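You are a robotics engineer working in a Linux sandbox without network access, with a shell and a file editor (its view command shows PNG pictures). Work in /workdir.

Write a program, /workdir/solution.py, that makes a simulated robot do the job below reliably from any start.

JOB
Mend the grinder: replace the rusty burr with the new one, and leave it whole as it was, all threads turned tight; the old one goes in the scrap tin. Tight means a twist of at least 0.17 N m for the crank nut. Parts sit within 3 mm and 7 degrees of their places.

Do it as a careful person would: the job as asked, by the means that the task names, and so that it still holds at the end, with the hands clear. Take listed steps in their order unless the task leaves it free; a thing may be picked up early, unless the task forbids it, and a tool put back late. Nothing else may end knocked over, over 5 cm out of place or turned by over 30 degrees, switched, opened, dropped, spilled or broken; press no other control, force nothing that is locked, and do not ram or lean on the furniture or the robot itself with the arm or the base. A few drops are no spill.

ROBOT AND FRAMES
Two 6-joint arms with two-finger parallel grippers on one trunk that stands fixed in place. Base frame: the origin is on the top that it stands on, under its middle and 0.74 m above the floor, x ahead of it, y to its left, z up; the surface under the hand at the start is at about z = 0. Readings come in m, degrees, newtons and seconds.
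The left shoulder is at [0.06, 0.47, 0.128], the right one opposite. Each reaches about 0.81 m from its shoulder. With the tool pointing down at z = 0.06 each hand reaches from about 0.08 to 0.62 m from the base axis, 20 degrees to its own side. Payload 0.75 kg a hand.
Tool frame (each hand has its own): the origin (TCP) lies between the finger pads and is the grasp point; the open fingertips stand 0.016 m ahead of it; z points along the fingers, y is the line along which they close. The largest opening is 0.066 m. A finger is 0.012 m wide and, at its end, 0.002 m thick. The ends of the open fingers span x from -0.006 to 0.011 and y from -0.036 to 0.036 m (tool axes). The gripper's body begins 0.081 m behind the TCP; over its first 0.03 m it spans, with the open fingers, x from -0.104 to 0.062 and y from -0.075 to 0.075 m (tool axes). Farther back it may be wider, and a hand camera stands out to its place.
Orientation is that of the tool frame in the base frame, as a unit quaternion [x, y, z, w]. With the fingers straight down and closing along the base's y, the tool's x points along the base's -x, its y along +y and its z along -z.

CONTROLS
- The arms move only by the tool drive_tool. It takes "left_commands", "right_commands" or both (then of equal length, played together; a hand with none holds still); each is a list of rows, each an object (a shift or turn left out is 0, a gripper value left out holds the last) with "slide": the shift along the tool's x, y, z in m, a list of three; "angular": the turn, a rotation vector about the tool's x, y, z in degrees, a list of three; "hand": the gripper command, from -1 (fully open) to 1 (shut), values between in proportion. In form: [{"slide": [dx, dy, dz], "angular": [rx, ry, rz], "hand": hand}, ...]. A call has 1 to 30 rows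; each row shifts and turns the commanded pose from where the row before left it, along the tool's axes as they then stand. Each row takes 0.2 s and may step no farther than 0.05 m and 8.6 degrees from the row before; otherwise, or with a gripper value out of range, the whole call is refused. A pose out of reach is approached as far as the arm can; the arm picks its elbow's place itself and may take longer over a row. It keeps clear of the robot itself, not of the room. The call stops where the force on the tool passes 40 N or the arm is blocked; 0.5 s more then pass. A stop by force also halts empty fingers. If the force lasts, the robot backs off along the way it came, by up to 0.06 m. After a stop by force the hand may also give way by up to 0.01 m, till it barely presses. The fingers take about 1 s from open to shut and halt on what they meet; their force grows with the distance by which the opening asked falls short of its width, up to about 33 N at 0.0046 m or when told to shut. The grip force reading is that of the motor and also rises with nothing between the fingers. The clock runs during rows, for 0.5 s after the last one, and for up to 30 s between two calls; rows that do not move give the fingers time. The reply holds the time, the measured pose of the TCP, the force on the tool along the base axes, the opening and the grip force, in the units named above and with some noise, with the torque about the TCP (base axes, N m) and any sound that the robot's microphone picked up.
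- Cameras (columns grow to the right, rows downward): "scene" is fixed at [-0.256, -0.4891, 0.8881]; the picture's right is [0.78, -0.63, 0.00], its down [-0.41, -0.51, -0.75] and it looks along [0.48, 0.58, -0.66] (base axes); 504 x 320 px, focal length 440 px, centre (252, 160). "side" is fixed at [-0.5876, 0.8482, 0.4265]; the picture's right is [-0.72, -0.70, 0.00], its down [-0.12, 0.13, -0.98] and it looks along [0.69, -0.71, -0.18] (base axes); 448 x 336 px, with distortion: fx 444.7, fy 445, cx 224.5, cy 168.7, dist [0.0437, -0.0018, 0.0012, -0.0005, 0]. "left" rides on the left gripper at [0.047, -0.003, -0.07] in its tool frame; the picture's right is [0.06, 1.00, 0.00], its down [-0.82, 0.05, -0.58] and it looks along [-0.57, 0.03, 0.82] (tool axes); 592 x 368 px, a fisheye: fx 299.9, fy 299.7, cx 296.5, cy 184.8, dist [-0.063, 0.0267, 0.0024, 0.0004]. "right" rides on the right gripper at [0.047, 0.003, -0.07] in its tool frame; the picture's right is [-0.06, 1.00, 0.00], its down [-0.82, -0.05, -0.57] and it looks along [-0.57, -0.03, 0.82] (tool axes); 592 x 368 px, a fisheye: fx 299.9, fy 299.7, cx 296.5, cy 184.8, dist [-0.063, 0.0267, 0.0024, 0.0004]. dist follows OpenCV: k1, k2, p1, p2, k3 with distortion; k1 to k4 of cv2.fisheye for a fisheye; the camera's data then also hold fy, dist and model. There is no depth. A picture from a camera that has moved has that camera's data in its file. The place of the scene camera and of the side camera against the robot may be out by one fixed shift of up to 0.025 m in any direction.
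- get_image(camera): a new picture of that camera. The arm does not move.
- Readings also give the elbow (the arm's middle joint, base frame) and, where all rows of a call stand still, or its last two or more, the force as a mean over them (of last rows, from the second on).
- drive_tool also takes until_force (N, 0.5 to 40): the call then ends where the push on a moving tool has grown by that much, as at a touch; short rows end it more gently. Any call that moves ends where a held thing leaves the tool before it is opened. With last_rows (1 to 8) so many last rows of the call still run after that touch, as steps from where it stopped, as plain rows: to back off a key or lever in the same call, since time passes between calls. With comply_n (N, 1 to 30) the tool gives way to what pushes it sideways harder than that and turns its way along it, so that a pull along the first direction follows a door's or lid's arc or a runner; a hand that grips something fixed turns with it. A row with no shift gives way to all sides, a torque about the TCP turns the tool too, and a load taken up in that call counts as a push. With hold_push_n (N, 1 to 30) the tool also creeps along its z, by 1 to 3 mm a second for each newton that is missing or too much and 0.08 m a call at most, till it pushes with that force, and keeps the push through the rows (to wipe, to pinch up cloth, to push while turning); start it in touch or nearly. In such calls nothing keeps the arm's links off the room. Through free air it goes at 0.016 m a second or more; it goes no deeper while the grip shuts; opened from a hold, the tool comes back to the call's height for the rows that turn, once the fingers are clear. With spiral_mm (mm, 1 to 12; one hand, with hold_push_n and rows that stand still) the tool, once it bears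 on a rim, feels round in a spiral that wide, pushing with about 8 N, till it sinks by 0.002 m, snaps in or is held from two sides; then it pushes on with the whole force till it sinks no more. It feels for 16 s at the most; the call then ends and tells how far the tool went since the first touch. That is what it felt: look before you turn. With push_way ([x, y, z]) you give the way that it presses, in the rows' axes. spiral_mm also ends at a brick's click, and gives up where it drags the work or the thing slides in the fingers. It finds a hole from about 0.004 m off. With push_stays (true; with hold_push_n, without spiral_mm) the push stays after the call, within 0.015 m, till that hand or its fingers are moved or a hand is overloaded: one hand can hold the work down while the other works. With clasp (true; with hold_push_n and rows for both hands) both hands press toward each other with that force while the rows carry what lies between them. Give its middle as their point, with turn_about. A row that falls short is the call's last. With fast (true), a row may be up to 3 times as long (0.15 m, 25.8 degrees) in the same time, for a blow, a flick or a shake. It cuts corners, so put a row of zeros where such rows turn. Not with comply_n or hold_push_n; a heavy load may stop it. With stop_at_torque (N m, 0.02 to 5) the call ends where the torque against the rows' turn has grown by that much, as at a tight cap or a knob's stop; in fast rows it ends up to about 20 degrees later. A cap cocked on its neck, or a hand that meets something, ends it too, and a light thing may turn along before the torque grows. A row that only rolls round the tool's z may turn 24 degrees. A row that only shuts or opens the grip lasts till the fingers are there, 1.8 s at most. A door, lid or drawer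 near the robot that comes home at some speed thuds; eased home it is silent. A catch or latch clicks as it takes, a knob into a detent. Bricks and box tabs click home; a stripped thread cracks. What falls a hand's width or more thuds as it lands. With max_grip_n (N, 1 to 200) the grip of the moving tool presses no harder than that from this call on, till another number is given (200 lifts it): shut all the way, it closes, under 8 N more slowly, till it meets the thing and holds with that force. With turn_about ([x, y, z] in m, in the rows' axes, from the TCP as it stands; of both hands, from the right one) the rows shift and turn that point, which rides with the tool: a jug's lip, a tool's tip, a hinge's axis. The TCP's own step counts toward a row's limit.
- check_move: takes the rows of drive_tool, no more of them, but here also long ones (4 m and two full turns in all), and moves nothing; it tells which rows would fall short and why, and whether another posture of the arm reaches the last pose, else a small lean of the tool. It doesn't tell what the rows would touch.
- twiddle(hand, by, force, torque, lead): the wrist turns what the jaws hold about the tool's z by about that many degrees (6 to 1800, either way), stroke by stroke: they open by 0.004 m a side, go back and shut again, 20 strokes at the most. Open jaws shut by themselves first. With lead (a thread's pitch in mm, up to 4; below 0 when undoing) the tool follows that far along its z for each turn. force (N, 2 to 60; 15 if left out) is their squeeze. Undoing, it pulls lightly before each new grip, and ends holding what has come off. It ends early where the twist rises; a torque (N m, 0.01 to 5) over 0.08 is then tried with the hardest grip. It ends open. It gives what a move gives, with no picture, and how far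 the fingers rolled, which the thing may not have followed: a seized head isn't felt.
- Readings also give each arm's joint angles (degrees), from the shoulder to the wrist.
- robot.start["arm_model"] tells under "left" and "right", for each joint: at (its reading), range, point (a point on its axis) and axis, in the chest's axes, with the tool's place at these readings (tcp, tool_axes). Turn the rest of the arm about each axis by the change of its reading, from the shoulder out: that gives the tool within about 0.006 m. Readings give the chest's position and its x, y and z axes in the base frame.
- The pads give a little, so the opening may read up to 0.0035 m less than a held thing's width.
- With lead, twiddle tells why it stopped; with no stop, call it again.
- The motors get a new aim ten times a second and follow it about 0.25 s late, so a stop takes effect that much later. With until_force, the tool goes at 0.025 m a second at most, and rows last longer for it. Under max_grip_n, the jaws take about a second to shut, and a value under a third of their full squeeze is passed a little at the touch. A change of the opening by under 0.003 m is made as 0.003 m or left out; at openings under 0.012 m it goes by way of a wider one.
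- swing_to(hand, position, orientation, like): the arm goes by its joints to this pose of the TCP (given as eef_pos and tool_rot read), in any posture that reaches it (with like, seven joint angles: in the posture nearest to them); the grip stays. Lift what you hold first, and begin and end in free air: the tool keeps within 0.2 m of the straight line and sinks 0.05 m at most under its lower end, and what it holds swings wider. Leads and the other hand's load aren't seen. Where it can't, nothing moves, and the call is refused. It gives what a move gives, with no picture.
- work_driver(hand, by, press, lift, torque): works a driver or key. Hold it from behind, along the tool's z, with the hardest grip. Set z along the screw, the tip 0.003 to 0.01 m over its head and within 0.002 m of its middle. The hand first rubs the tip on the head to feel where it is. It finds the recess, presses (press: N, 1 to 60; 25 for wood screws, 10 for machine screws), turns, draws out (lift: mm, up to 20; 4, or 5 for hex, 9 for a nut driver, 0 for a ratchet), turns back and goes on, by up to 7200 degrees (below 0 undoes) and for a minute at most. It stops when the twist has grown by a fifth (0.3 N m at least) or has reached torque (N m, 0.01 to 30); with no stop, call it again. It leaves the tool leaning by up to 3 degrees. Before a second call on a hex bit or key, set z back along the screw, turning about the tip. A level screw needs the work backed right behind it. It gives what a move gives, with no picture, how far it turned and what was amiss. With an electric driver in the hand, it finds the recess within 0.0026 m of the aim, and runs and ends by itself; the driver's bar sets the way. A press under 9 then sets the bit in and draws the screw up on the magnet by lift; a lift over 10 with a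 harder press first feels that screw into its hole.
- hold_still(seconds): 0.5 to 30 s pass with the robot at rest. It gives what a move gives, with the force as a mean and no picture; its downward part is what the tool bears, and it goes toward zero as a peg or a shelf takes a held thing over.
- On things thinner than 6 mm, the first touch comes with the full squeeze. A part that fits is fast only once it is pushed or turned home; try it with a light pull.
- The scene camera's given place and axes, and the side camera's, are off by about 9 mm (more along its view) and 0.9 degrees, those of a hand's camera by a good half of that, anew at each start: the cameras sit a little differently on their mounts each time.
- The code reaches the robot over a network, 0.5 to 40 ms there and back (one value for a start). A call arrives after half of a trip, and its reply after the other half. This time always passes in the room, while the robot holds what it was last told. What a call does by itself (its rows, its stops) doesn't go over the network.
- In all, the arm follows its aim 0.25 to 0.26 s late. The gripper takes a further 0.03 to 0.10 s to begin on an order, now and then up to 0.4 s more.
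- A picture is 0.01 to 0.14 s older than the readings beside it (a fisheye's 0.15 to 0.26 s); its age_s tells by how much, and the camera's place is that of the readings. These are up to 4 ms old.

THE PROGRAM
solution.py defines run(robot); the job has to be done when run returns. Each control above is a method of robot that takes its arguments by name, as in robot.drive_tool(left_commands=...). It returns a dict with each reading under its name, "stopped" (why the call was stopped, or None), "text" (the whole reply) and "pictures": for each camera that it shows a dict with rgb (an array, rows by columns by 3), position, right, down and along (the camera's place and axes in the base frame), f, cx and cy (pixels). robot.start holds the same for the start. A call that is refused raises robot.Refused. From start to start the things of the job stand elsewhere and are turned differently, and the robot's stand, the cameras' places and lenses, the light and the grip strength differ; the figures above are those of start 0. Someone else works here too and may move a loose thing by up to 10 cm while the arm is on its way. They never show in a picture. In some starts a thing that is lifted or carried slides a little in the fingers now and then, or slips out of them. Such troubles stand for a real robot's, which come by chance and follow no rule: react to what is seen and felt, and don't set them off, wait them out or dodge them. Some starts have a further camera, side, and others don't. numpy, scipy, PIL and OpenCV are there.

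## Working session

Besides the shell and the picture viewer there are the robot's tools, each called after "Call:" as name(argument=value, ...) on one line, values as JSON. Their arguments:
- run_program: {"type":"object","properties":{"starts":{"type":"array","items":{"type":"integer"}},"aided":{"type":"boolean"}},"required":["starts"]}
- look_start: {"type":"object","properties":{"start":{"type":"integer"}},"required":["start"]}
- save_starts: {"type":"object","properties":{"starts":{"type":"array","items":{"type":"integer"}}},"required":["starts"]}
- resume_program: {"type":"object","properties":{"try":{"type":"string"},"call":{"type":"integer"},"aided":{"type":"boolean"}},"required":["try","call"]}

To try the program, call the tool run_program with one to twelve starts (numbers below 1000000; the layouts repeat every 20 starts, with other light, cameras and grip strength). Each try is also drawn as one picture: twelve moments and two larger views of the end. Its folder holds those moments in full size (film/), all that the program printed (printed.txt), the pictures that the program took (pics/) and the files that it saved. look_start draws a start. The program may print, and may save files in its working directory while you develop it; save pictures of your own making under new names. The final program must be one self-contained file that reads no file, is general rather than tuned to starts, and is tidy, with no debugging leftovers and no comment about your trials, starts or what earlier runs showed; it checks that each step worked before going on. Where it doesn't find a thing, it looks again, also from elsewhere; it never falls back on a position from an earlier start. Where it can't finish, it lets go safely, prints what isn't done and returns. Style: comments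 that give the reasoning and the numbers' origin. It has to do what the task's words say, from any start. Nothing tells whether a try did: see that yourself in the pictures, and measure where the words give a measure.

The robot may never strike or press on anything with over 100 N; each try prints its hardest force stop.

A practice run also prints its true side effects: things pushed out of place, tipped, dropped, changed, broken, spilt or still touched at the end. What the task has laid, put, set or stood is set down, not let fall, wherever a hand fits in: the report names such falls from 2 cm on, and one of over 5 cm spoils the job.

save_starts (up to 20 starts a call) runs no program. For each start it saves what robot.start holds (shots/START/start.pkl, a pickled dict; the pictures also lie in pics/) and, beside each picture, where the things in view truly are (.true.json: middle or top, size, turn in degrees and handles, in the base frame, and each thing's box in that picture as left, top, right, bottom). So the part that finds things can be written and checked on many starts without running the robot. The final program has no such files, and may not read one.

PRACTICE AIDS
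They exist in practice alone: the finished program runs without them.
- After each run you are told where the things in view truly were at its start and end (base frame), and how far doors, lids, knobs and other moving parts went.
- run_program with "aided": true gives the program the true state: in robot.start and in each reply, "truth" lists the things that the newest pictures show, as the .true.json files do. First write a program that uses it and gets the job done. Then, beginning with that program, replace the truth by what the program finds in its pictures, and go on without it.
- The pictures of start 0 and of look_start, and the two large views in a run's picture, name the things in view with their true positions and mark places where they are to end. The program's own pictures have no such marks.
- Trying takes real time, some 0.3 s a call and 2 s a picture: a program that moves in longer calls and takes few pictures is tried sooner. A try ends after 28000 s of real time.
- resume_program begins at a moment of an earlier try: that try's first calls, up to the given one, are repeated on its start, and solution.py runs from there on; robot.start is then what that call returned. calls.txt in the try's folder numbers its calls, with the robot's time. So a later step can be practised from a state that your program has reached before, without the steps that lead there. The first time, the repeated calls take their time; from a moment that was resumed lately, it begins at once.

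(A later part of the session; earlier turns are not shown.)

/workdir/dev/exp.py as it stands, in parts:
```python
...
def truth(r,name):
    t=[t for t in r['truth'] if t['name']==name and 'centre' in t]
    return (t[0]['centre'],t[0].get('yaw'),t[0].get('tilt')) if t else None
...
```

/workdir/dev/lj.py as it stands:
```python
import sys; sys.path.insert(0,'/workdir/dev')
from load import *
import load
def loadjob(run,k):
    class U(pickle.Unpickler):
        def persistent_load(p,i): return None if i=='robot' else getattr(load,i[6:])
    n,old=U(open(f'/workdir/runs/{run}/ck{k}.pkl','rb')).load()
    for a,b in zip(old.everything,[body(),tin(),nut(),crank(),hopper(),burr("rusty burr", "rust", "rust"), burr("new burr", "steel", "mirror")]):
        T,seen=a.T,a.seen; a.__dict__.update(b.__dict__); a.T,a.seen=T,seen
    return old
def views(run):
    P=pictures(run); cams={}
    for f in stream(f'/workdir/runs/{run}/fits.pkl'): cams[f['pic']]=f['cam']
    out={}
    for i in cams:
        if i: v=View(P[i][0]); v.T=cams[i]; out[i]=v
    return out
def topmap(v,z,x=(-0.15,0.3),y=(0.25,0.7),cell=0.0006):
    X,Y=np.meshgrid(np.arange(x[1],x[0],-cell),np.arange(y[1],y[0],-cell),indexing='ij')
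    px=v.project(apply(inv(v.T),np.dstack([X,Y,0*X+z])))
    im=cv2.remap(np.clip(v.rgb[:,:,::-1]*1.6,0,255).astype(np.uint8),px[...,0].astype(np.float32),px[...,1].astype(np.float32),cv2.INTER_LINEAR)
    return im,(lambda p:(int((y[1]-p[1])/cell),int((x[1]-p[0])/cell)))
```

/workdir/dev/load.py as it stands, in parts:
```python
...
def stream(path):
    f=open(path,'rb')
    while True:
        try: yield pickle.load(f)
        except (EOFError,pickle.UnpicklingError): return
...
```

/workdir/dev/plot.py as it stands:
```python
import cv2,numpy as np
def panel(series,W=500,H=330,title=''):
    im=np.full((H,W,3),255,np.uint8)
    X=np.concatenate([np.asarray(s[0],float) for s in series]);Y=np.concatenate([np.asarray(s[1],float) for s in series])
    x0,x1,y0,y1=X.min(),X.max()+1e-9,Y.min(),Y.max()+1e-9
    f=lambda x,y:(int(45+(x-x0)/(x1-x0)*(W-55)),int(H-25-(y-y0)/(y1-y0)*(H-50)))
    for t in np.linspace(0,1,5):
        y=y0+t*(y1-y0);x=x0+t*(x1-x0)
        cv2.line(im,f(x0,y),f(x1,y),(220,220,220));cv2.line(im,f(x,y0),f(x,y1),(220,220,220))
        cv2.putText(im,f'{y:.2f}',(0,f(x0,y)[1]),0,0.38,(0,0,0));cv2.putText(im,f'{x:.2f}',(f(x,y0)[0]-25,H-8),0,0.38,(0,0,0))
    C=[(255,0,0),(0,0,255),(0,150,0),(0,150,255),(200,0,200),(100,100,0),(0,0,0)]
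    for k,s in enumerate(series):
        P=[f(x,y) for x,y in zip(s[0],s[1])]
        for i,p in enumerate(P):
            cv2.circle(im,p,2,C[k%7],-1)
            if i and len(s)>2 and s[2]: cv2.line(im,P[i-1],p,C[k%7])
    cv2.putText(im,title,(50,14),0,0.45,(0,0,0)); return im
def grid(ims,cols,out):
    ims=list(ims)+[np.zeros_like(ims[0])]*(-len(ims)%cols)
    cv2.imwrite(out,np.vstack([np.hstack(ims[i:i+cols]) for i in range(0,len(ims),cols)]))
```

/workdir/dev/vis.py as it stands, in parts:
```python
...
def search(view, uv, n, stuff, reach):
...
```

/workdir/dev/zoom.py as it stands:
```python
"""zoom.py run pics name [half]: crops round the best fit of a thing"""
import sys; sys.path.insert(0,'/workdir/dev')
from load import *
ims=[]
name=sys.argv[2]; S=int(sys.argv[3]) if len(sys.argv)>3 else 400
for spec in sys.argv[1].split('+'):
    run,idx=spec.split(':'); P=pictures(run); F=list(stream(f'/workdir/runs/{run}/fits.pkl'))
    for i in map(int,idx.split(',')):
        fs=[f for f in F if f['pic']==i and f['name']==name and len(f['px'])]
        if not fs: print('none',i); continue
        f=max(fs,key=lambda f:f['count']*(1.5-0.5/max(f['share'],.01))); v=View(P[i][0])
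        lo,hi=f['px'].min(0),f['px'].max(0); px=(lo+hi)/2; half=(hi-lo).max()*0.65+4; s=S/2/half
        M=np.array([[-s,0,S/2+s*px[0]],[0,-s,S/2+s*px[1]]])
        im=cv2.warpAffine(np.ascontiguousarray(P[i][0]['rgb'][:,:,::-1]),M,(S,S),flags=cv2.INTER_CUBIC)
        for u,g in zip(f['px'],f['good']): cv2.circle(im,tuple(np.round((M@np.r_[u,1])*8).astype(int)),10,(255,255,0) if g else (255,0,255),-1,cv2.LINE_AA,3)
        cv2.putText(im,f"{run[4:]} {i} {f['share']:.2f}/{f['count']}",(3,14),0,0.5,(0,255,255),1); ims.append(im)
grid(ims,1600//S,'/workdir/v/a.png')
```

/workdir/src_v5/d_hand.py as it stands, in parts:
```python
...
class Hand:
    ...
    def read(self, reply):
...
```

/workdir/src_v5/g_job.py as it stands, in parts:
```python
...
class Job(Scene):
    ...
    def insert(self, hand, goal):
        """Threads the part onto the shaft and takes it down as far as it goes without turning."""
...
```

View /workdir/v/a.png

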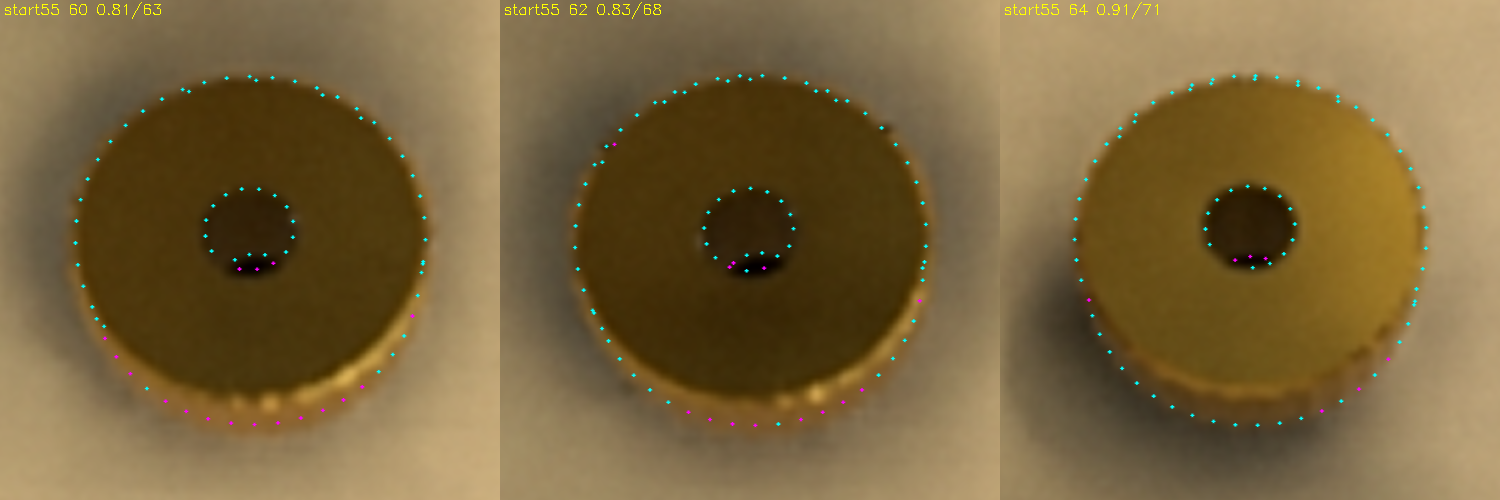

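```bash
cd /workdir && python3 - <<'E'
import re,glob,numpy as np,collections
np.set_printoptions(suppress=True,precision=1,linewidth=200)
D=collections.defaultdict(list)
for f in sorted(glob.glob('runs/0[23]*/out.txt')):
    L=open(f).read().splitlines()
    for i,l in enumerate(L):
        if 'at grip' in l:
            for j in range(i-1,max(i-3,0),-1):
                m=re.search(r'note (.*) at \[(.*?)\].*tilt (\S+) \| truth@\d+ \[(.*?)\]',L[j])
                if m:
                    a=np.array(m[2].split(),float); b=np.array(m[4].split(),float)
                    D[m[1]].append((a[2]-b[2],float(re.search(r'at grip \[(.*?)\]',l)[1].split()[2]),f)); break
for k,v in D.items():
    z=np.array([x[0] for x in v]); e=np.array([x[1] for x in v])
    print(k,len(v),'dz',np.percentile(z,[0,5,25,50,75,95,100]),'settle err',np.percentile(e,[0,5,50,95,100]))
E
python3 - <<'E'
import sys; sys.path.insert(0,'/workdir/dev')
from load import *
F=[]
for run in sorted(glob.glob('/workdir/runs/033*')):
    for i,(n,k,r) in enumerate(stream(run+'/log.pkl')):
        if n=='drive_tool':
            side='left' if 'left_commands' in k else 'right'
            rows=k[side+'_commands']
            if len(rows)==1 and 'slide' in rows[0] and r[side+'_gripper_width']>0.03 and r[side+'_gripper_force']<5:
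                F.append((r[side+'_wrist_force'][2],run[-7:],i,r[side+'_eef_pos'][2]))
F.sort(reverse=True); print(len(F)); print(F[:30]); print(np.percentile([f[0] for f in F],[1,10,50,90,99]))
E
```

```text
new burr 74 dz [-4.7 -3.4 -1.9 -1.2 -0.4  1.3  1.9] settle err [-1.9 -1.  -0.2  0.9 67.7]
hopper 60 dz [-5.4 -3.3 -1.7 -0.8  0.3  1.1  1.9] settle err [-2.5 -1.2 -0.1  0.7  2. ]
crank 67 dz [-2.5 -2.2 -0.9 -0.2  0.3  1.7  7.7] settle err [-1.3 -1.  -0.   1.   1.5]
crank nut 65 dz [-5.4 -4.1 -2.3 -1.2 -0.2  2.1  3.1] settle err [-1.6 -1.   0.3  1.8  3.4]
rusty burr 10 dz [-0.8 -0.8 -0.4  0.4  0.8  1.1  1.2] settle err [-1.2 -1.1 -0.4  1.   1.8]
345
[(36.4, 'start55', 458, 0.0163), (31.2, 'start55', 475, 0.016), (26.7, 'start55', 457, 0.0163), (21.8, 'start55', 461, 0.0162), (19.6, 'start55', 474, 0.016), (19.0, 'start52', 444, 0.0172), (18.4, 'start55', 478, 0.016), (17.7, 'start52', 443, 0.0172), (17.4, 'start55', 456, 0.0163), (13.6, 'start52', 442, 0.0173), (11.7, 'start58', 515, 0.0164), (10.8, 'start58', 513, 0.0166), (9.9, 'start52', 441, 0.0173), (7.1, 'start58', 514, 0.0166), (7.0, 'start58', 512, 0.0164), (6.9, 'start54', 486, 0.0173), (6.7, 'start56', 466, 0.0172), (6.7, 'start52', 440, 0.0173), (5.2, 'start57', 760, 0.0186), (5.1, 'start58', 451, 0.0234), (4.9, 'start53', 50, 0.2037), (4.7, 'start52', 57, 0.1989), (4.7, 'start52', 47, 0.1968), (4.4, 'start57', 841, 0.2032), (4.3, 'start56', 272, 0.0306), (4.3, 'start50', 47, 0.1966), (4.3, 'start44', 618, 0.1973), (4.3, 'start44', 309, 0.0606), (4.1, 'start57', 842, 0.2014), (4.1, 'start44', 47, 0.1971)]
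[-5.   -3.06  1.5   3.8  20.83]
```

```bash
cd /workdir && sed -n 122,150p runs/033_start55/out.txt | cut -c1-200; echo; sed -n 176,232p runs/033_start53/out.txt | cut -c1-200
```

```text
[199 p27 347s]     creep [ 0.31 -0.58 -1.25 -0.08 -0.32 -0.06] 2.0 [-1.5 -0.3  6.6]
[200 p27 347s]     creep [ 0.83 -0.77 -1.55 -0.15 -0.42 -0.03] 3.7 [-4.   0.8 13.1]
[200 p27 347s]   down [ 0.83 -0.77 -1.55 -0.15 -0.42 -0.03] [-4.   0.8 13.1]
[206 p28 354s]     known hopper 0.91 182
[206 p28 354s]   note hopper at [352.4 378.1  27.9] yaw 72.7 tilt 0.0 | truth@206 [352. 379.  31.] yaw 73.0 tilt 0
[206 p28 354s] ===== put the rusty burr in the tin
[206 p28 354s] checkpoint 4 call 206
[210 p29 362s]     known scrap tin 0.9 133
[210 p29 362s]   note scrap tin at [ 291.8 -214.2   17.3] yaw 66.5 tilt 0.0 | truth@210 [ 288. -215.   13.] yaw -24.0 tilt 0
[210 p29 362s] plan rusty burr tin right 1.89 turn 75 lean 24 tin 0
[214 p30 370s]   calibrate right [ 1.63 -0.85  1.21  0.05  0.15  0.01] 0.88 180
[217 p31 374s]   calibrate right [ 0.24  0.68 -0.59  0.08  0.09  0.18] 0.88 201
[219 p31 376s]   at grip [-0.1   0.34 -0.93 -0.04 -0.34  0.49]
[220 p31 382s] SETBACK the fingers did not close on the rusty burr
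[226 p32 390s]     known scrap tin 0.81 123
[226 p32 390s]   note scrap tin at [ 291.8 -214.9   16.5] yaw 66.6 tilt 0.0 | truth@226 [ 288. -215.   13.] yaw -24.0 tilt 0
[226 p32 390s] plan rusty burr tin right 2.34 turn 90 lean 24 tin 0
[230 p33 396s]   calibrate right [-0.3  -0.04  0.26 -0.54  0.02  0.07] 0.93 174
[233 p34 400s]   calibrate right [ 0.06  0.19 -0.1   0.17 -0.15 -0.11] 0.83 177
[235 p34 402s]   at grip [-0.08 -0.4  -0.69 -0.04  0.12  0.06]
[240 p35 410s]   weigh rusty burr [-1.13 -0.03 -0.06 -0.24 -1.05 -0.21] 0.72 197
[244 p36 422s]   weigh rusty burr [-0.05  0.03 -0.01  0.55  0.13 -0.02] 0.81 219
[244 p36 422s]     known scrap tin 0.93 84
[244 p36 422s]   note scrap tin at [ 292.5 -209.8   14.6] yaw 66.5 tilt 0.0 | truth@244 [ 288. -215.   13.] yaw -24.0 tilt 0
[246 p36 425s]     creep [ 0.53 -0.67  8.36 -0.04 -0.12 -0.44] 0.0 [0.2 1.  1.5]
[247 p36 426s]     creep [ 0.38  0.48  6.65  0.33 -0.19  0.14] 0.0 [0.3 1.6 1.7]
[248 p36 426s]     creep [ 0.35  0.23  4.81  0.34 -0.16 -0.04] 0.0 [0.4 0.2 3.1]
[249 p36 427s]     creep [ 0.29  0.32  3.25  0.35 -0.13  0.1 ] 0.0 [1.4 2.  2.8]
[250 p36 428s]     creep [ 0.41  0.23  2.47  0.32 -0.15  0.07] 0.0 [0.5 1.  3.2]

[268 p39 473s]   note new burr at [350.3 190.9   9.2] yaw 106.3 tilt 0.0 | truth@268 [346. 195.  11.] yaw 107.0 tilt 0
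[271 p40 476s]     known new burr 0.86 219
[271 p40 476s]   note new burr at [350.1 191.2   9.6] yaw 106.4 tilt 0.0 | truth@271 [346. 195.  11.] yaw 107.0 tilt 0
[275 p40 481s]   at grip [-0.33 -0.67 -0.39  0.25 -0.27 -0.07]
[279 p41 485s]   weigh new burr [-0.01 -0.21 -0.27 -0.56  1.7   0.2 ] 0.76 232
[285 p42 501s]   calibrate left [-0.01 -0.6  -0.87 -0.16 -0.3  -0.1 ] 0.89 165
[285 p42 501s]   weigh new burr [0.48 0.15 2.21 1.31 0.63 3.87] 0.83 233
[285 p42 501s]   over gate [-0.11 -1.06 20.68  0.65  0.43 -4.08] at [247.3  -1.7 128.7] yaw -4.5 tilt 0.8 | truth@285 [245.   0. 128.] yaw -4.0 tilt 1
[289 p42 505s]     creep [ 0.04 -0.76 20.96 -0.43  0.6   0.32] 2.4 [  4.6 -10.8  -0.6]
[290 p42 506s]     creep [-0.76  0.04 17.71 -0.38  0.65  0.1 ] 0.0 [  5.2 -10.4  -0.6]
[291 p42 506s]     creep [ 0.89 -1.08 17.35 -0.76  0.16  0.13] 1.6 [ 4.5 -9.2 -0.1]
[292 p42 507s]     creep [ 0.46 -0.72 16.51 -0.68  0.13 -0.45] 2.8 [ 3.8 -8.2 -0.9]
[293 p42 508s]     creep [ 0.47 -0.21 14.88 -0.62  0.15 -0.04] 0.0 [ 4.8 -7.5  1. ]
[294 p42 508s]     creep [-0.15 -0.8  14.95 -0.78  0.32  0.06] 1.1 [ 2.9 -6.6  0.9]
[295 p42 509s]     creep [-0.47 -0.36 12.22 -0.76  0.4   0.14] 0.0 [ 3.3 -7.6  0.3]
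[296 p42 510s]     creep [ 0.83  0.6  11.68 -0.57 -0.02  0.09] 0.0 [ 2.5 -7.4 -1.2]
[297 p42 511s]     creep [ 0.92  0.42 11.71 -0.61 -0.05  0.09] 1.0 [ 3.2 -5.6 -0.6]
[298 p42 511s]     creep [ 1.   -0.2  11.16 -0.78 -0.12  0.09] 2.5 [ 3.5 -5.7  2.3]
[299 p42 512s]     creep [ 0.94 -0.57 10.84 -1.08 -0.15  0.17] 4.2 [ 3.9 -7.7  3.6]
[300 p42 513s]     creep [ 0.78 -0.8  10.59 -1.25 -0.25  0.16] 5.9 [ 3.1 -5.5  5.3]
[301 p42 514s]     creep [ 0.89 -1.06 10.5  -1.34 -0.3   0.16] 7.8 [ 2.7 -4.8  5. ]
[301 p42 514s]     peck 1.2 0.0 0.0
[304 p42 517s]     creep [ 0.84 -0.32 17.63 -0.11 -0.2   0.25] 0.0 [ 0.9 -3.1  1.9]
[305 p42 517s]     creep [ 0.66  0.46 15.72  0.05 -0.2   0.08] 0.0 [ 0.4 -1.9  2. ]
[306 p42 518s]     creep [-0.08 -0.27 14.14  0.    0.03 -0.14] 0.0 [-0.3  0.   1.1]
[307 p42 519s]     creep [-0.53  0.17 11.94  0.11  0.2  -0.05] 0.0 [ 2.8 -2.1  1.4]
[308 p42 520s]     creep [-0.33 -0.17 11.76  0.01  0.16  0.08] 0.8 [ 0.8 -2.5  1.4]
[309 p42 520s]     creep [-0.36 -0.26 10.76 -0.06  0.13  0.09] 0.0 [ 2.  -2.1  5.8]
[310 p42 521s]     creep [-0.37 -0.75 10.58 -0.2   0.05  0.08] 1.8 [ 2.2 -4.1  9. ]
[311 p42 522s]     creep [-0.57 -2.03 10.41 -0.52 -0.06  0.06] 3.7 [ 1.1 -2.8  8.5]
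[312 p42 523s]     creep [-0.58 -2.55 10.11 -0.74 -0.17  0.06] 5.4 [ 1.  -3.3  9.3]
[313 p42 523s]     creep [-1.72 -2.45  7.13 -0.72 -0.09  0.03] 0.0 [ 0.5 -3.   3.1]
[314 p42 524s]     creep [-1.86 -2.45  6.37 -0.68 -0.14  0.08] 1.2 [ 1.6 -2.8  9.6]
[315 p42 525s]     creep [-1.88 -2.6   6.19 -0.72 -0.51  0.15] 3.1 [ 1.3 -5.3 10.1]
[316 p42 526s]     creep [-1.98 -2.69  6.07 -0.61 -1.06 -0.06] 4.9 [ 0.5 -7.6 10.6]
[317 p42 526s]     creep [-2.3  -2.54  6.17 -0.41 -1.5  -0.19] 7.0 [ 1.2 -8.9 11.8]
[317 p42 526s] SETBACK the new burr does not go on
[322 p43 534s]   weigh new burr [ 0.28 -0.04 -1.09 -0.75  9.68  1.62] 0.8 239
[328 p44 542s]   calibrate left [-0.26  0.2   0.26 -0.24 -0.09  0.05] 0.94 159
[328 p44 542s]   weigh new burr [ 0.01  0.08  0.04  0.69  0.28 -0.26] 0.8 227
[328 p44 542s]   over gate [ 0.31 -1.58 27.86 -0.2   0.67 -0.22] at [247.6  -2.6 135.9] yaw -0.6 tilt 0.7 | truth@328 [245.  -1. 135.] yaw -1.0 tilt 2
[331 p44 546s]     creep [-0.71  0.44 16.99  0.09 -0.07 -0.08] 0.0 [ 3.5 -6.5 -0.7]
[332 p44 546s]     creep [-0.27 -0.34 17.01 -0.12 -0.16 -0.02] 2.0 [ 2.4 -4.7 -0.4]
[333 p44 547s]     creep [ 0.74  0.06 16.42 -0.11 -0.59 -0.06] 3.4 [ 3.2 -5.2  0.9]
[334 p44 548s]     creep [ 0.88 -0.14 15.14 -0.27 -0.68  0.01] 0.0 [ 2.4 -5.1  0.2]
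[335 p44 548s]     creep [ 0.29  0.28 13.55 -0.2  -0.65  0.  ] 0.0 [ 2.9 -6.6  0.4]
[336 p44 549s]     creep [-1.09 -0.59 12.96 -0.52 -0.31  0.15] 0.0 [ 2.2 -5.9 -0.8]
[337 p44 550s]     creep [-0.87 -0.68 12.27 -0.61 -0.56 -0.19] 0.0 [ 2.1 -6.   0.8]
[338 p44 551s]     creep [-0.76 -0.83 12.12 -0.66 -0.62 -0.19] 0.9 [ 3.1 -4.7  1.9]
[339 p44 552s]     creep [-0.51 -0.61 10.94 -0.72 -0.7  -0.19] 0.0 [ 2.  -4.6  1.4]
[340 p44 552s]     creep [-0.53 -0.72  9.68 -0.8  -0.79 -0.22] 0.0 [ 1.8 -4.1  1.2]
[341 p44 553s]     creep [-0.43 -0.36  9.07 -0.83 -0.87 -0.26] 1.4 [ 0.9 -2.9  0.2]
[342 p44 554s]     creep [-0.5  -0.49  7.77 -0.93 -0.95 -0.28] 0.0 [ 0.3 -3.5  2. ]
[343 p44 554s]     creep [-0.65 -0.29  6.68 -0.94 -0.94 -0.34] 0.0 [ 1.6 -2.4  2. ]
[344 p44 555s]     creep [-0.25 -0.15  4.85 -0.79 -0.94 -0.14] 0.0 [0.4 0.2 0.9]
[345 p44 556s]     creep [-0.35 -0.12  3.32 -0.81 -1.   -0.12] 0.0 [ 0.5 -2.1  1.6]
[346 p44 557s]     creep [ 0.11 -0.02  2.74 -0.84 -1.05  0.02] 0.0 [ 1.6 -1.1  1.9]
```

```bash
cd /workdir && python3 - <<'E'
import sys; sys.path.insert(0,'/workdir/dev')
from load import *
import re
for i,(n,k,r) in enumerate(stream('runs/033_start55/log.pkl')):
    if 218<=i<=222 or 235<=i<=237:
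        t=[ (t.get('centre'),t.get('yaw'),t.get('tilt')) for t in r.get('truth') or [] if 'rusty' in t['name'] or 'old' in t['name']]
        print(i,n,r.get('right_gripper_width'),r.get('right_gripper_force'),r.get('right_eef_pos'),r.get('right_wrist_force'),t)
import collections
D=collections.defaultdict(list)
for f in sorted(glob.glob('runs/0[23]*/out.txt')):
    step=''
    for l in open(f):
        if '=====' in l: step=l.split('=====')[1].strip()
        m=re.search(r'  down \[(.*?)\]',l)
        if m: D[step].append(float(m[1].split()[2]))
for k,v in D.items(): print(k,len(v),np.percentile(v,[0,5,25,50,75,95,100]))
E
sed -n 192,232p runs/033_start54/out.txt | cut -c1-170; sed -n 250,270p runs/033_start44/out.txt | cut -c1-200
```

```text
218 drive_tool 0.0661 0.0 [0.295, 0.048, 0.1277] [0.9, 1.7, 3.5] [([0.295, 0.05, 0.108], -90.0, 0)]
219 drive_tool 0.0661 0.1 [0.2958, 0.0478, 0.1236] [0.7, 1.9, 2.4] [([0.295, 0.05, 0.108], -90.0, 0)]
220 drive_tool 0.0543 33.4 [0.292, 0.0486, 0.1233] [-0.2, 3.1, 5.2] [([0.294, 0.05, 0.108], -90.0, 0)]
221 drive_tool 0.0543 33.1 [0.292, 0.0486, 0.1233] [-1.0, -3.4, -1.2] [([0.294, 0.05, 0.108], -90.0, 0)]
222 drive_tool 0.0654 0.0 [0.2916, 0.05, 0.1237] [2.9, 6.1, 1.5] [([0.294, 0.05, 0.108], -90.0, 0)]
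235 drive_tool 0.0654 0.0 [0.2958, 0.047, 0.1235] [0.8, 2.8, 2.4] [([0.294, 0.05, 0.108], -90.0, 0)]
236 drive_tool 0.0494 33.2 [0.2968, 0.0467, 0.1229] [2.2, 3.3, 5.5] [([0.296, 0.05, 0.108], -90.0, 0)]
237 drive_tool 0.0494 33.2 [0.2983, 0.0471, 0.2226] [-6.6, -14.0, -6.9] [([0.296, 0.051, 0.208], -90.0, 1)]
take the crank nut off 62 [-3.07 -2.64 -1.47 -0.46  0.51  1.85  3.22]
take the crank off 59 [-3.82 -2.27 -1.38 -0.46  0.03  1.61  6.28]
take the hopper off 59 [-4.85 -3.61 -1.79 -1.06  0.28  2.53  4.09]
put the rusty burr in the tin 71 [-1.97 -1.25 -0.22  0.52  1.36  5.19  8.73]
seat the new burr 4 [-2.85 -2.72 -2.2  -0.44  1.58  2.74  3.03]
put the crank back 7 [-6.89 -6.14 -3.92 -3.33 -1.07  1.96  2.99]
screw the crank nut tight 3 [-4.87 -4.87 -4.87 -4.87 -2.68 -0.93 -0.49]
see that all is in its place 10 [-1.43 -0.8   0.02  0.2   0.31  0.64  0.84]
put the hopper back 3 [-0.86 -0.58  0.55  1.96  9.76 16.   17.56]
[283 p39 468s]     creep [-0.78 -1.22 17.73 -0.02  0.16 -0.47] 2.0 [ 3.5 -4.9 -0.5]
[284 p39 469s]     creep [ 0.87 -0.81 17.59  0.03 -0.26 -0.06] 3.8 [ 4.2 -5.3  0.6]
[285 p39 470s]     creep [-0.46 -0.14 14.71  0.17  0.03 -0.04] 0.0 [ 2.7 -5.5 -0.7]
[286 p39 470s]     creep [ 0.48  0.39 14.73  0.26 -0.24 -0.06] 1.0 [ 4.1 -5.6 -0.7]
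[287 p39 471s]     creep [ 0.05  0.22 13.72  0.16 -0.09  0.04] 0.0 [ 2.  -3.8  0. ]
[288 p39 472s]     creep [-0.42  0.41 12.71  0.17 -0.07  0.02] 0.0 [ 3.2 -3.9 -0.2]
[289 p39 473s]     creep [ 0.11 -0.46 11.89 -0.16 -0.33 -0.19] 0.0 [ 2.7 -4.3 -0.2]
[290 p39 473s]     creep [-0.2  -0.28 10.89 -0.18 -0.3  -0.26] 0.0 [ 3.1 -4.5 -0.8]
[291 p39 474s]     creep [-0.21 -0.43 10.61 -0.19 -0.36 -0.29] 1.7 [ 4.2 -3.7  3.7]
[292 p39 475s]     creep [-0.24 -0.63 10.58 -0.45 -0.47 -0.21] 3.7 [ 3.3 -4.1  5.2]
[293 p39 476s]     creep [-0.19 -0.9  10.4  -0.6  -0.5  -0.18] 5.5 [ 2.8 -2.1  7.3]
[294 p39 476s]     creep [-0.2  -0.91 10.41 -0.61 -0.49 -0.2 ] 7.5 [ 0.5 -0.7  6.5]
[294 p39 476s]     peck -0.5999999999999998 1.0392304845413263 0.0
[296 p39 478s]     creep [ 1.11 -0.53 21.35  0.19  0.06  0.23] 3.2 [ 0.4  1.7 -4.7]
[297 p39 479s]     creep [ 0.7  -1.67 21.52 -0.15  0.09 -0.  ] 5.4 [ 2.9 -2.3 -2.9]
[298 p39 480s]     creep [ 0.43 -0.15 20.76  0.23  0.1  -0.07] 6.6 [ 2.2 -4.4 -1.8]
[299 p39 481s]     creep [ 0.43 -0.15 20.86  0.22  0.1  -0.07] 8.7 [ 4.  -5.2 -0.2]
[300 p39 482s]     creep [ 0.51 -0.35 19.96  0.13  0.03 -0.05] 9.8 [ 2.2 -4.  -0.2]
[301 p39 482s]     creep [-0.55  0.47 16.98  0.29  0.25 -0.04] 0.0 [ 2.8 -5.6 -0.1]
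[302 p39 483s]     creep [-0.17 -0.15 17.23  0.08  0.11 -0.02] 2.3 [ 2.  -4.   0.2]
[303 p39 484s]     creep [-0.52  0.21 15.56  0.1   0.14  0.04] 0.0 [ 4.  -3.7 -0.8]
[304 p39 484s]     creep [-0.27 -0.42 14.57 -0.14  0.06  0.1 ] 1.0 [ 2.2 -2.   1. ]
[305 p39 485s]     creep [ 0.13 -0.43 13.69 -0.2  -0.17 -0.16] 2.1 [ 1.7 -1.4  1.1]
[306 p39 486s]     creep [ 0.18  0.38 10.41 -0.15 -0.2  -0.08] 0.0 [ 2.3 -3.1  1.8]
[307 p39 487s]     creep [ 0.17  0.21 10.12 -0.21 -0.24 -0.08] 1.7 [ 3.6 -5.5  3.7]
[308 p39 488s]     creep [ 0.26 -0.55  9.48 -0.53 -0.34 -0.  ] 3.1 [ 3.4 -4.9  4.2]
[309 p39 488s]     creep [ 0.34 -0.65  9.28 -0.6  -0.36  0.02] 4.9 [ 1.7 -3.   4.8]
[310 p39 489s]     creep [ 0.49 -1.61  8.2  -0.89 -0.44  0.03] 0.0 [ 1.9 -3.5  5.8]
[311 p39 490s]     creep [ 0.36 -1.87  7.47 -0.99 -0.5   0.03] 1.3 [ 2.  -4.4  4.9]
[312 p39 491s]     creep [ 0.03 -2.34  6.38 -1.11 -0.73  0.03] 0.0 [ 3.2 -5.   5.2]
[313 p39 491s]     creep [ 0.05 -2.34  6.39 -1.09 -0.78  0.01] 2.0 [  5.8 -10.5   7.6]
[314 p39 492s]     creep [ 0.04 -2.23  6.42 -1.15 -0.83  0.02] 4.0 [ 4.3 -9.9  7.1]
[315 p39 493s]     creep [-0.11 -2.25  6.33 -0.99 -1.15 -0.15] 5.9 [  7.2 -14.6   8.6]
[316 p39 494s]     creep [-0.14 -2.28  6.22 -1.04 -1.2  -0.13] 7.8 [  7.6 -15.9  10.5]
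[317 p39 494s]     creep [-0.22 -2.32  6.2  -0.98 -1.55 -0.13] 9.8 [  7.4 -15.9  10.9]
[318 p39 495s]     creep [-0.4  -2.25  6.03 -0.77 -1.81 -0.17] 11.6 [  3.3 -12.1   8.3]
[319 p39 496s]     creep [-0.38 -2.1   6.01 -0.58 -2.08 -0.05] 13.6 [  8.3 -19.2  12.9]
[319 p39 496s] SETBACK the new burr does not go on
[324 p40 503s]   weigh new burr [-0.44  0.05 -0.45 -0.53  8.44 -1.3 ] 0.81 210
[328 p41 511s]   calibrate left [-0.01 -0.05 -0.09 -0.33 -0.01  0.06] 0.91 165
[328 p41 511s]   weigh new burr [ 0.01 -0.01  0.11  0.15  0.03  0.27] 0.85 202
[359 p44 573s]     creep [-0.77  0.13  0.46 -0.78 -0.99  0.01] 6.8 [ 0.9 -7.5  7.1]
[359 p44 573s]   home [-0.77  0.13  0.46 -0.78 -0.99  0.01] at [245.5  -0.4 138.4] yaw 0.7 tilt 1.3 | truth@359 [246.   0. 138.] yaw 0.0 tilt 1
[365 p45 579s]   calibrate left [ 0.25 -0.01  0.24 -0.05 -0.07 -0.13] 0.96 101
[365 p45 579s]   mounted hopper [ 0.81 -1.36 -0.8  -1.03 -0.43 -0.24] 0.93 at [245.1  -0.9 137.2] yaw 0.5 tilt 1.1 | truth@365 [246.   0. 138.] yaw 0.0 tilt 0
[365 p45 579s] ===== put the crank back
[365 p45 579s] checkpoint 7 call 365
[368 p46 584s]     known crank 0.83 109
[368 p46 584s]   note crank at [369.  185.1  12.1] yaw 10.9 tilt 75.0 | truth@368 [370. 185.  14.] yaw 10.0 tilt 75
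[368 p46 584s] plan crank seat left 6.89 turn 165 lean 45 table 0
[371 p47 591s] parking crank [0.17 0.22 0.02] -156 1.92 1.92
[372 p47 593s] SETBACK the left hand has no clear way to [0.47 0.17 0.07]
[375 p47 596s] plan crank seat left 8.09 turn 165 lean 45 table 0
[378 p48 600s] parking crank [0.17 0.22 0.02] -156 1.92 1.92
[379 p48 601s] SETBACK the left hand has no clear way to [0.47 0.17 0.07]
[382 p48 604s] plan crank seat left 9.27 turn 180 lean 75 table 75
[385 p49 610s] parking crank [0.23 0.18 0.02] -90 5.51 5.51
[390 p50 619s]     known crank 0.88 78
[390 p50 619s]   note crank at [367.1 184.9  10.7] yaw 11.9 tilt 74.9 | truth@390 [370. 185.  14.] yaw 10.0 tilt 75
[393 p51 622s]     known crank 0.77 106
[393 p51 622s]     blob [0.39 0.15 0.03] 0.78 107 74
[393 p51 622s]     blob [0.32 0.08 0.03] 0.0 0 0
```

```bash
cd /workdir && sed -n '/===== put the crank back/,/===== screw/p' runs/033_start57/out.txt | grep -v "creep" | cut -c1-210; for r in runs/02[89]_start* runs/03*_start*; do echo $r $(sed -n '/===== put the crank back/,/===== screw/p' $r/out.txt | grep "plan crank seat" | grep "seat 0$" | awk '{print $7,$10}' | tr '\n' ' ') pecks $(sed -n '/===== put the crank back/,/===== screw/p' $r/out.txt | grep -c peck); done
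```

```text
[369 p48 572s] ===== put the crank back
[369 p48 572s] checkpoint 7 call 369
[372 p49 578s]     known crank 0.95 95
[372 p49 578s]   note crank at [  70.6 -217.9   19.6] yaw 27.6 tilt 0.0 | truth@372 [  67. -221.   20.] yaw 27.0 tilt 0
[372 p49 578s] plan crank seat right 0.18 turn 90 lean 12 seat 0
[376 p50 583s]     known crank 0.98 101
[376 p50 583s]   note crank at [  70.  -218.    19.3] yaw 27.7 tilt 0.0 | truth@376 [  67. -221.   20.] yaw 27.0 tilt 0
[379 p51 586s]     known crank 0.95 84
[379 p51 586s]   note crank at [  69.3 -218.1   20.6] yaw 27.7 tilt 0.0 | truth@379 [  67. -221.   20.] yaw 27.0 tilt 0
[383 p51 591s]   at grip [-0.29  0.02  0.84 -0.08 -0.14  0.19]
[387 p52 594s]   weigh crank [-0.08  0.   -0.27 -0.06 -2.49 -0.7 ] 0.94 78
[395 p53 609s]   calibrate right [ 0.61  0.81 -0.06  0.32  0.08 -1.24] 0.9 100
[395 p53 609s]   weigh crank [ 0.58  0.12 -1.09  0.12  4.07 -0.15] 0.71 60
[395 p53 609s]   over gate [-0.64  1.25 40.58 -3.94 -0.4   0.23] at [297.7 -88.1 232.6] yaw 0.8 tilt 4.0 | truth@395 [295. -90. 230.] yaw 0.0 tilt 2
[415 p53 625s]     peck 1.2 0.0 0.0
[426 p53 633s]     peck -0.5999999999999998 1.0392304845413263 0.0
[436 p53 641s]     peck -0.6000000000000004 -1.039230484541326 0.0
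[447 p53 650s]     peck 0.6000000000000001 1.0392304845413263 2.0
[456 p53 657s]     peck -1.2 1.4695761589768236e-16 -2.0
[468 p53 667s]     peck 0.6000000000000001 -1.0392304845413263 2.0
[480 p53 676s]     peck 1.9918584287042087 1.1499999999999997 0.0
[488 p53 683s]     peck -1.9918584287042087 1.1499999999999997 0.0
[498 p53 690s]     peck -4.225031457058368e-16 -2.3 0.0
[508 p53 699s]     peck 1.408343819019456e-16 2.3 4.0
[523 p53 710s]     peck -1.9918584287042087 -1.1500000000000001 -4.0
[541 p53 724s]     peck 1.9918584287042085 -1.150000000000001 4.0
[552 p53 733s] SETBACK the crank does not go on
[558 p54 738s]   not weighed
[561 p55 741s]   calibrate right [ 0.16 -0.24 -0.54 -0.32 -0.1  -1.27] 0.92 114
[561 p55 741s]   weigh crank [ 0.73  0.77 -0.09  0.35  9.42 -9.34] 0.6 57
[561 p55 741s]   over gate [-0.42  0.28 40.72 -9.08 -2.83  9.17] at [304.4 -88.4 236.5] yaw 9.8 tilt 9.5 | truth@561 [307. -95. 226.] yaw 14.0 tilt 4
[585 p55 760s]     peck 1.2 0.0 0.0
[597 p55 769s]     peck -0.5999999999999998 1.0392304845413263 0.0
[607 p55 777s]     peck -0.6000000000000004 -1.039230484541326 0.0
[618 p55 786s]     peck 0.6000000000000001 1.0392304845413263 2.0
[624 p55 791s] SETBACK the crank does not go on
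[627 p56 793s]   weigh crank [  0.21  -0.28   1.23   0.15 -11.57  -3.95] 0.85 84
[631 p57 805s]   weigh crank [ 0.4  -0.05 -0.33  0.27 -2.59 -0.88] 0.98 92
[644 p57 815s]   down [ 0.18  0.85  2.99 -0.48 -0.33 -0.  ] [ 0.8  6.3 10.2]
[650 p58 823s]     known crank 0.97 91
[650 p58 823s]   note crank at [151.8  59.7  22.6] yaw 3.6 tilt 0.0 | truth@650 [151.  57.  20.] yaw 3.0 tilt 0
[650 p58 823s] plan crank seat right 2.61 turn 90 lean 12 seat 0
[654 p59 830s]     known crank 0.99 103
[654 p59 830s]   note crank at [151.1  60.1  22. ] yaw 3.5 tilt 0.0 | truth@654 [151.  57.  20.] yaw 3.0 tilt 0
[657 p60 833s]     known crank 0.9 78
[657 p60 833s]   note crank at [150.9  60.7  22.8] yaw 3.6 tilt 0.0 | truth@657 [151.  57.  20.] yaw 3.0 tilt 0
[661 p60 837s]   at grip [ 0.19 -0.55 -0.44 -0.02 -0.03  0.02]
[666 p61 842s]   weigh crank [-0.08 -0.05 -0.05  0.01 -1.8   0.51] 0.99 80
[673 p62 854s]   calibrate right [-0.1   0.28  0.52 -0.12  0.11 -0.79] 0.92 104
[673 p62 854s]   weigh crank [ 0.6   0.15 -1.    0.1   2.61  0.34] 0.65 55
[673 p62 854s]   over gate [-0.59 -1.37 41.92 -2.49 -0.15 -0.23] at [297.5 -90.7 232.8] yaw 0.4 tilt 2.5 | truth@673 [296. -93. 231.] yaw 0.0 tilt 1
[693 p62 870s]     peck 1.2 0.0 0.0
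[702 p62 877s]     peck -0.5999999999999998 1.0392304845413263 0.0
[716 p62 888s]     peck -0.6000000000000004 -1.039230484541326 0.0
[737 p62 904s]   home [-0.83  0.43  0.86  0.82 -0.61  0.06] at [296.8 -90.1 189.2] yaw 0.7 tilt 1.0 | truth@737 [295. -92. 188.] yaw 0.0 tilt 2
[743 p63 913s]   calibrate right [ 0.6   0.11  0.09 -0.23  0.17  0.35] 0.81 287
[743 p63 913s]   mounted crank [-0.56  0.55  0.62  6.17  1.13  2.83] 0.82 at [300.2 -90.7 184.9] yaw 3.4 tilt 6.3 | truth@743 [295. -93. 187.] yaw 0.0 tilt 4
[746 p64 920s]   calibrate right [-0.28  0.35 -1.29 -0.1  -0.17 -0.25] 0.74 200
[746 p64 920s]   mounted crank [-0.45  0.26  0.17  3.59  0.89 -0.52] 0.81 at [297.7 -90.4 186.5] yaw 0.1 tilt 3.7 | truth@746 [295. -93. 187.] yaw 0.0 tilt 4
[746 p64 920s] ===== screw the crank nut tight
runs/028_start32 pecks 0
runs/029_start26 pecks 0
runs/030_start26 left -90 pecks 2
runs/030_start27 right 90 pecks 0
runs/030_start31 left -90 pecks 3
runs/030_start32 right 90 pecks 0
runs/030_start37 right 90 pecks 0
runs/030_start38 left 90 pecks 0
runs/031_start39 right 90 pecks 0
runs/031_start40 left -90 pecks 0
runs/031_start41 left -90 left -90 pecks 0
runs/031_start42 left -90 pecks 0
runs/031_start43 left -90 pecks 0
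runs/031_start44 left -90 pecks 0
runs/031_start45 left -90 pecks 0
runs/031_start46 left -90 pecks 0
runs/031_start47 right 90 pecks 3
runs/031_start48 left -90 pecks 0
runs/031_start49 left -90 pecks 0
runs/031_start50 right 90 pecks 0
runs/032_start50 pecks 0
runs/033_start44 left -90 pecks 3
runs/033_start50 right 90 pecks 0
runs/033_start52 right 90 pecks 0
runs/033_start53 right 90 pecks 0
runs/033_start54 left -90 pecks 0
runs/033_start55 left -90 pecks 0
runs/033_start56 left -90 left -90 pecks 0
runs/033_start57 right 90 right 90 pecks 19
runs/033_start58 left -90 pecks 0
runs/033_start59 right 90 pecks 3
```

```bash
cd /workdir && python3 dev/zoom.py 033_start57:52,53,61,62+033_start59:$(grep -A40 "put the crank back" runs/033_start59/out.txt | grep "weigh crank" | sed 's/.* p\([0-9]*\) .*/\1/' | paste -sd,)+033_start54:$(grep -A40 "put the crank back" runs/033_start54/out.txt | grep "weigh crank" | sed 's/.* p\([0-9]*\) .*/\1/' | paste -sd,) "crank" 400; sed -n '/395 p53/,/447 p53/p' runs/033_start57/out.txt | cut -c1-150; cat dev/gate.py | head -50
```

```text
[395 p53 609s]   calibrate right [ 0.61  0.81 -0.06  0.32  0.08 -1.24] 0.9 100
[395 p53 609s]   weigh crank [ 0.58  0.12 -1.09  0.12  4.07 -0.15] 0.71 60
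[395 p53 609s]   over gate [-0.64  1.25 40.58 -3.94 -0.4   0.23] at [297.7 -88.1 232.6] yaw 0.8 tilt 4.0 | truth@395 [295. -90. 230.] yaw 0.0 tilt 2
[401 p53 614s]     creep [ 0.3  -0.18 28.5  -0.29  0.38  0.  ] 0.0 [4.7 9.3 3.7]
[402 p53 615s]     creep [-0.82  0.69 27.52 -0.05  0.67  0.06] 0.0 [6.3 9.8 2.2]
[403 p53 616s]     creep [ 0.04 -0.37 26.05 -0.05  0.69  0.04] 0.0 [ 5.2 10.2  2.7]
[404 p53 617s]     creep [ 0.16 -0.59 24.57 -0.07  0.68 -0.05] 0.0 [5.7 9.7 2.4]
[405 p53 617s]     creep [ 0.48 -0.07 24.7   0.1   0.59 -0.08] 2.1 [4.6 8.8 2. ]
[406 p53 618s]     creep [ 0.2  -0.27 21.98 -0.02  0.64 -0.1 ] 0.0 [5.5 9.1 2.3]
[407 p53 619s]     creep [ 0.31 -0.48 19.07 -0.05  0.65 -0.11] 0.0 [4.4 9.1 1.4]
[408 p53 620s]     creep [ 0.49 -0.22 19.17  0.07  0.6  -0.13] 2.1 [5.4 7.7 2.9]
[409 p53 620s]     creep [ 0.54 -0.46 16.91  0.06  0.6  -0.22] 0.0 [4.5 8.2 2.8]
[410 p53 621s]     creep [-0.62 -0.04 14.25  0.2   0.89  0.11] 0.0 [4.9 8.9 2.4]
[411 p53 622s]     creep [-0.36 -0.07 13.32  0.24  0.91  0.14] 0.0 [5.3 8.5 3. ]
[412 p53 622s]     creep [-0.23 -0.01 13.03  0.32  0.88  0.11] 0.7 [5.7 7.6 2.5]
[413 p53 623s]     creep [ 0.18 -0.1  12.55  0.38  0.7   0.08] 2.2 [3.8 7.1 4. ]
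[414 p53 624s]     creep [ 0.15 -0.26 12.56  0.69  0.57 -0.1 ] 4.2 [4.9 7.4 4.6]
[415 p53 625s]     creep [ 0.21 -0.32 12.7   0.8   0.5  -0.17] 6.4 [2.9 5.5 6.9]
[415 p53 625s]     peck 1.2 0.0 0.0
[419 p53 628s]     creep [ 0.4  -0.2  18.65 -0.07 -0.1   0.08] 1.6 [5.4 9.4 1.7]
[420 p53 629s]     creep [ 0.16 -0.22 15.73 -0.13 -0.05  0.04] 0.0 [ 5.5 10.   2.1]
[421 p53 630s]     creep [ 0.17 -0.03 15.39 -0.08 -0.11  0.04] 1.7 [4.9 6.2 1.8]
[422 p53 630s]     creep [-0.31 -0.26 12.61  0.11 -0.09  0.01] 0.0 [5.7 7.8 2.9]
[423 p53 631s]     creep [-0.36 -0.22 12.6   0.14 -0.11  0.08] 1.0 [5.6 7.4 3.2]
[424 p53 632s]     creep [-0.37 -0.21 12.63  0.28 -0.2   0.07] 3.0 [3.7 5.6 5.4]
[425 p53 633s]     creep [-0.47 -0.26 12.66  0.45 -0.32  0.05] 5.0 [4.3 5.3 6.2]
[426 p53 633s]     creep [-0.54 -0.36 12.66  0.83 -0.56 -0.03] 7.0 [4.5 2.7 7.6]
[426 p53 633s]     peck -0.5999999999999998 1.0392304845413263 0.0
[431 p53 638s]     creep [ 0.47 -0.76 15.61 -0.24  0.16  0.1 ] 0.0 [ 1.7 -1.3  4.5]
[432 p53 638s]     creep [ 0.08 -0.96 13.89 -0.26  0.26  0.08] 0.0 [ 2.  -0.7  5. ]
[433 p53 639s]     creep [ 0.08 -0.87 13.7  -0.27  0.27  0.08] 0.8 [-0.1 -3.   4. ]
[434 p53 640s]     creep [ 0.16 -1.07 12.52 -0.22  0.26  0.03] 0.0 [ 0.4 -3.8  9.9]
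[435 p53 641s]     creep [ 0.17 -1.22 12.55  0.12  0.39  0.03] 1.0 [ 1.4 -3.4 11.2]
[436 p53 641s]     creep [ 0.17 -0.65 12.2   0.47  0.45 -0.01] 2.7 [ 1.4 -5.6 13.2]
[436 p53 641s]     peck -0.6000000000000004 -1.039230484541326 0.0
[440 p53 645s]     creep [ 0.09  0.3  18.23 -0.15 -0.43 -0.02] 1.0 [4.8 8.3 2.4]
[441 p53 646s]     creep [ 0.26  0.34 16.43 -0.08 -0.47 -0.12] 0.0 [4.7 8.2 2.7]
[442 p53 646s]     creep [ 0.05 -0.01 13.5  -0.2  -0.42 -0.15] 0.0 [5.7 9.5 2.9]
[443 p53 647s]     creep [ 0.17  0.11 12.81 -0.14 -0.53  0.36] 0.0 [4.5 8.9 2.5]
[444 p53 648s]     creep [ 0.39  0.16 12.35  0.04 -0.59 -0.03] 0.5 [5.9 8.4 2.8]
[445 p53 649s]     creep [ 0.23 -0.04 12.34 -0.03 -0.51 -0.22] 2.5 [4.1 6.4 2.6]
[446 p53 649s]     creep [ 0.26  0.08 12.35  0.15 -0.61 -0.25] 4.5 [3.6 7.8 6.3]
[447 p53 650s]     creep [ 0.3  -0.08 12.38  0.52 -0.82 -0.34] 6.6 [3.6 7.6 6.4]
"""error of the part's estimate at the gate, in the hand's heading frame"""
import sys,re; sys.path.insert(0,'/workdir/dev')
from lj import *
num=r'[-\d.e]+'
rows={}
for pat in sys.argv[1].split(','):
  for d in sorted(glob.glob('/workdir/runs/'+pat)):
    run=d.split('/')[-1]; txt=open(d+'/out.txt').read().split('\n')
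    try: job=loadjob(run,1)
    except Exception: continue
    B=job.body.T; L=list(stream(d+'/log.pkl'))
    tb=[np.array(t['centre'])*1000 for t in L[0][2]['truth'] if t['name']=='rusty burr' or t['name']=='grinder hopper'][0]
    name=side=None
    for j,l in enumerate(txt):
        m=re.search(r'weigh (.*?) \[',l)
        if m: name=m.group(1)
        m=re.search(r'calibrate (\w+)',l)
        if m: side=m.group(1)
        m=re.search(r'^\[(\d+) .*over gate .* at \[(.*?)\] yaw (\S+) tilt (\S+) \| truth@\d+ \[(.*?)\] yaw (\S+) tilt (\S+)',l)
        if m:
            n=int(m.group(1)); est=np.array(m.group(2).split(),float); tr=np.array(m.group(5).split(),float)
            e=(tr-tb*(1,1,0))-rot(-yaw_of(B)*UP)@(est-B[:3,3]*1000)
            h=heading_of(read_pose(L[n][2],side)); e=rot(-h*UP)@e
            nxt=[x for x in txt[j+1:j+60]]; k=next((i for i,x in enumerate(nxt) if 'home' in x or 'SETBACK' in x),len(nxt)-1)
            w=sum('wiggle' in x for x in nxt[:k])
            rows.setdefault(name,[]).append((run,side,round(h/DEG),e,float(m.group(7)),w,'FAIL' if 'SETBACK' in nxt[k] else ''))
for name,R in rows.items():
    E=np.array([r[3] for r in R]); print(name,len(R),'mean fwd,left,up',E.mean(0),'std',E.std(0),'tilt',np.mean([r[4] for r in R]).round(1),'wiggled',sum(r[5]>0 for r in R),'failed',sum(r[6]!='' for r in R))
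    for r in R:
        if len(sys.argv)>2 and sys.argv[2]==name or r[6]: print('    ',*r)
```

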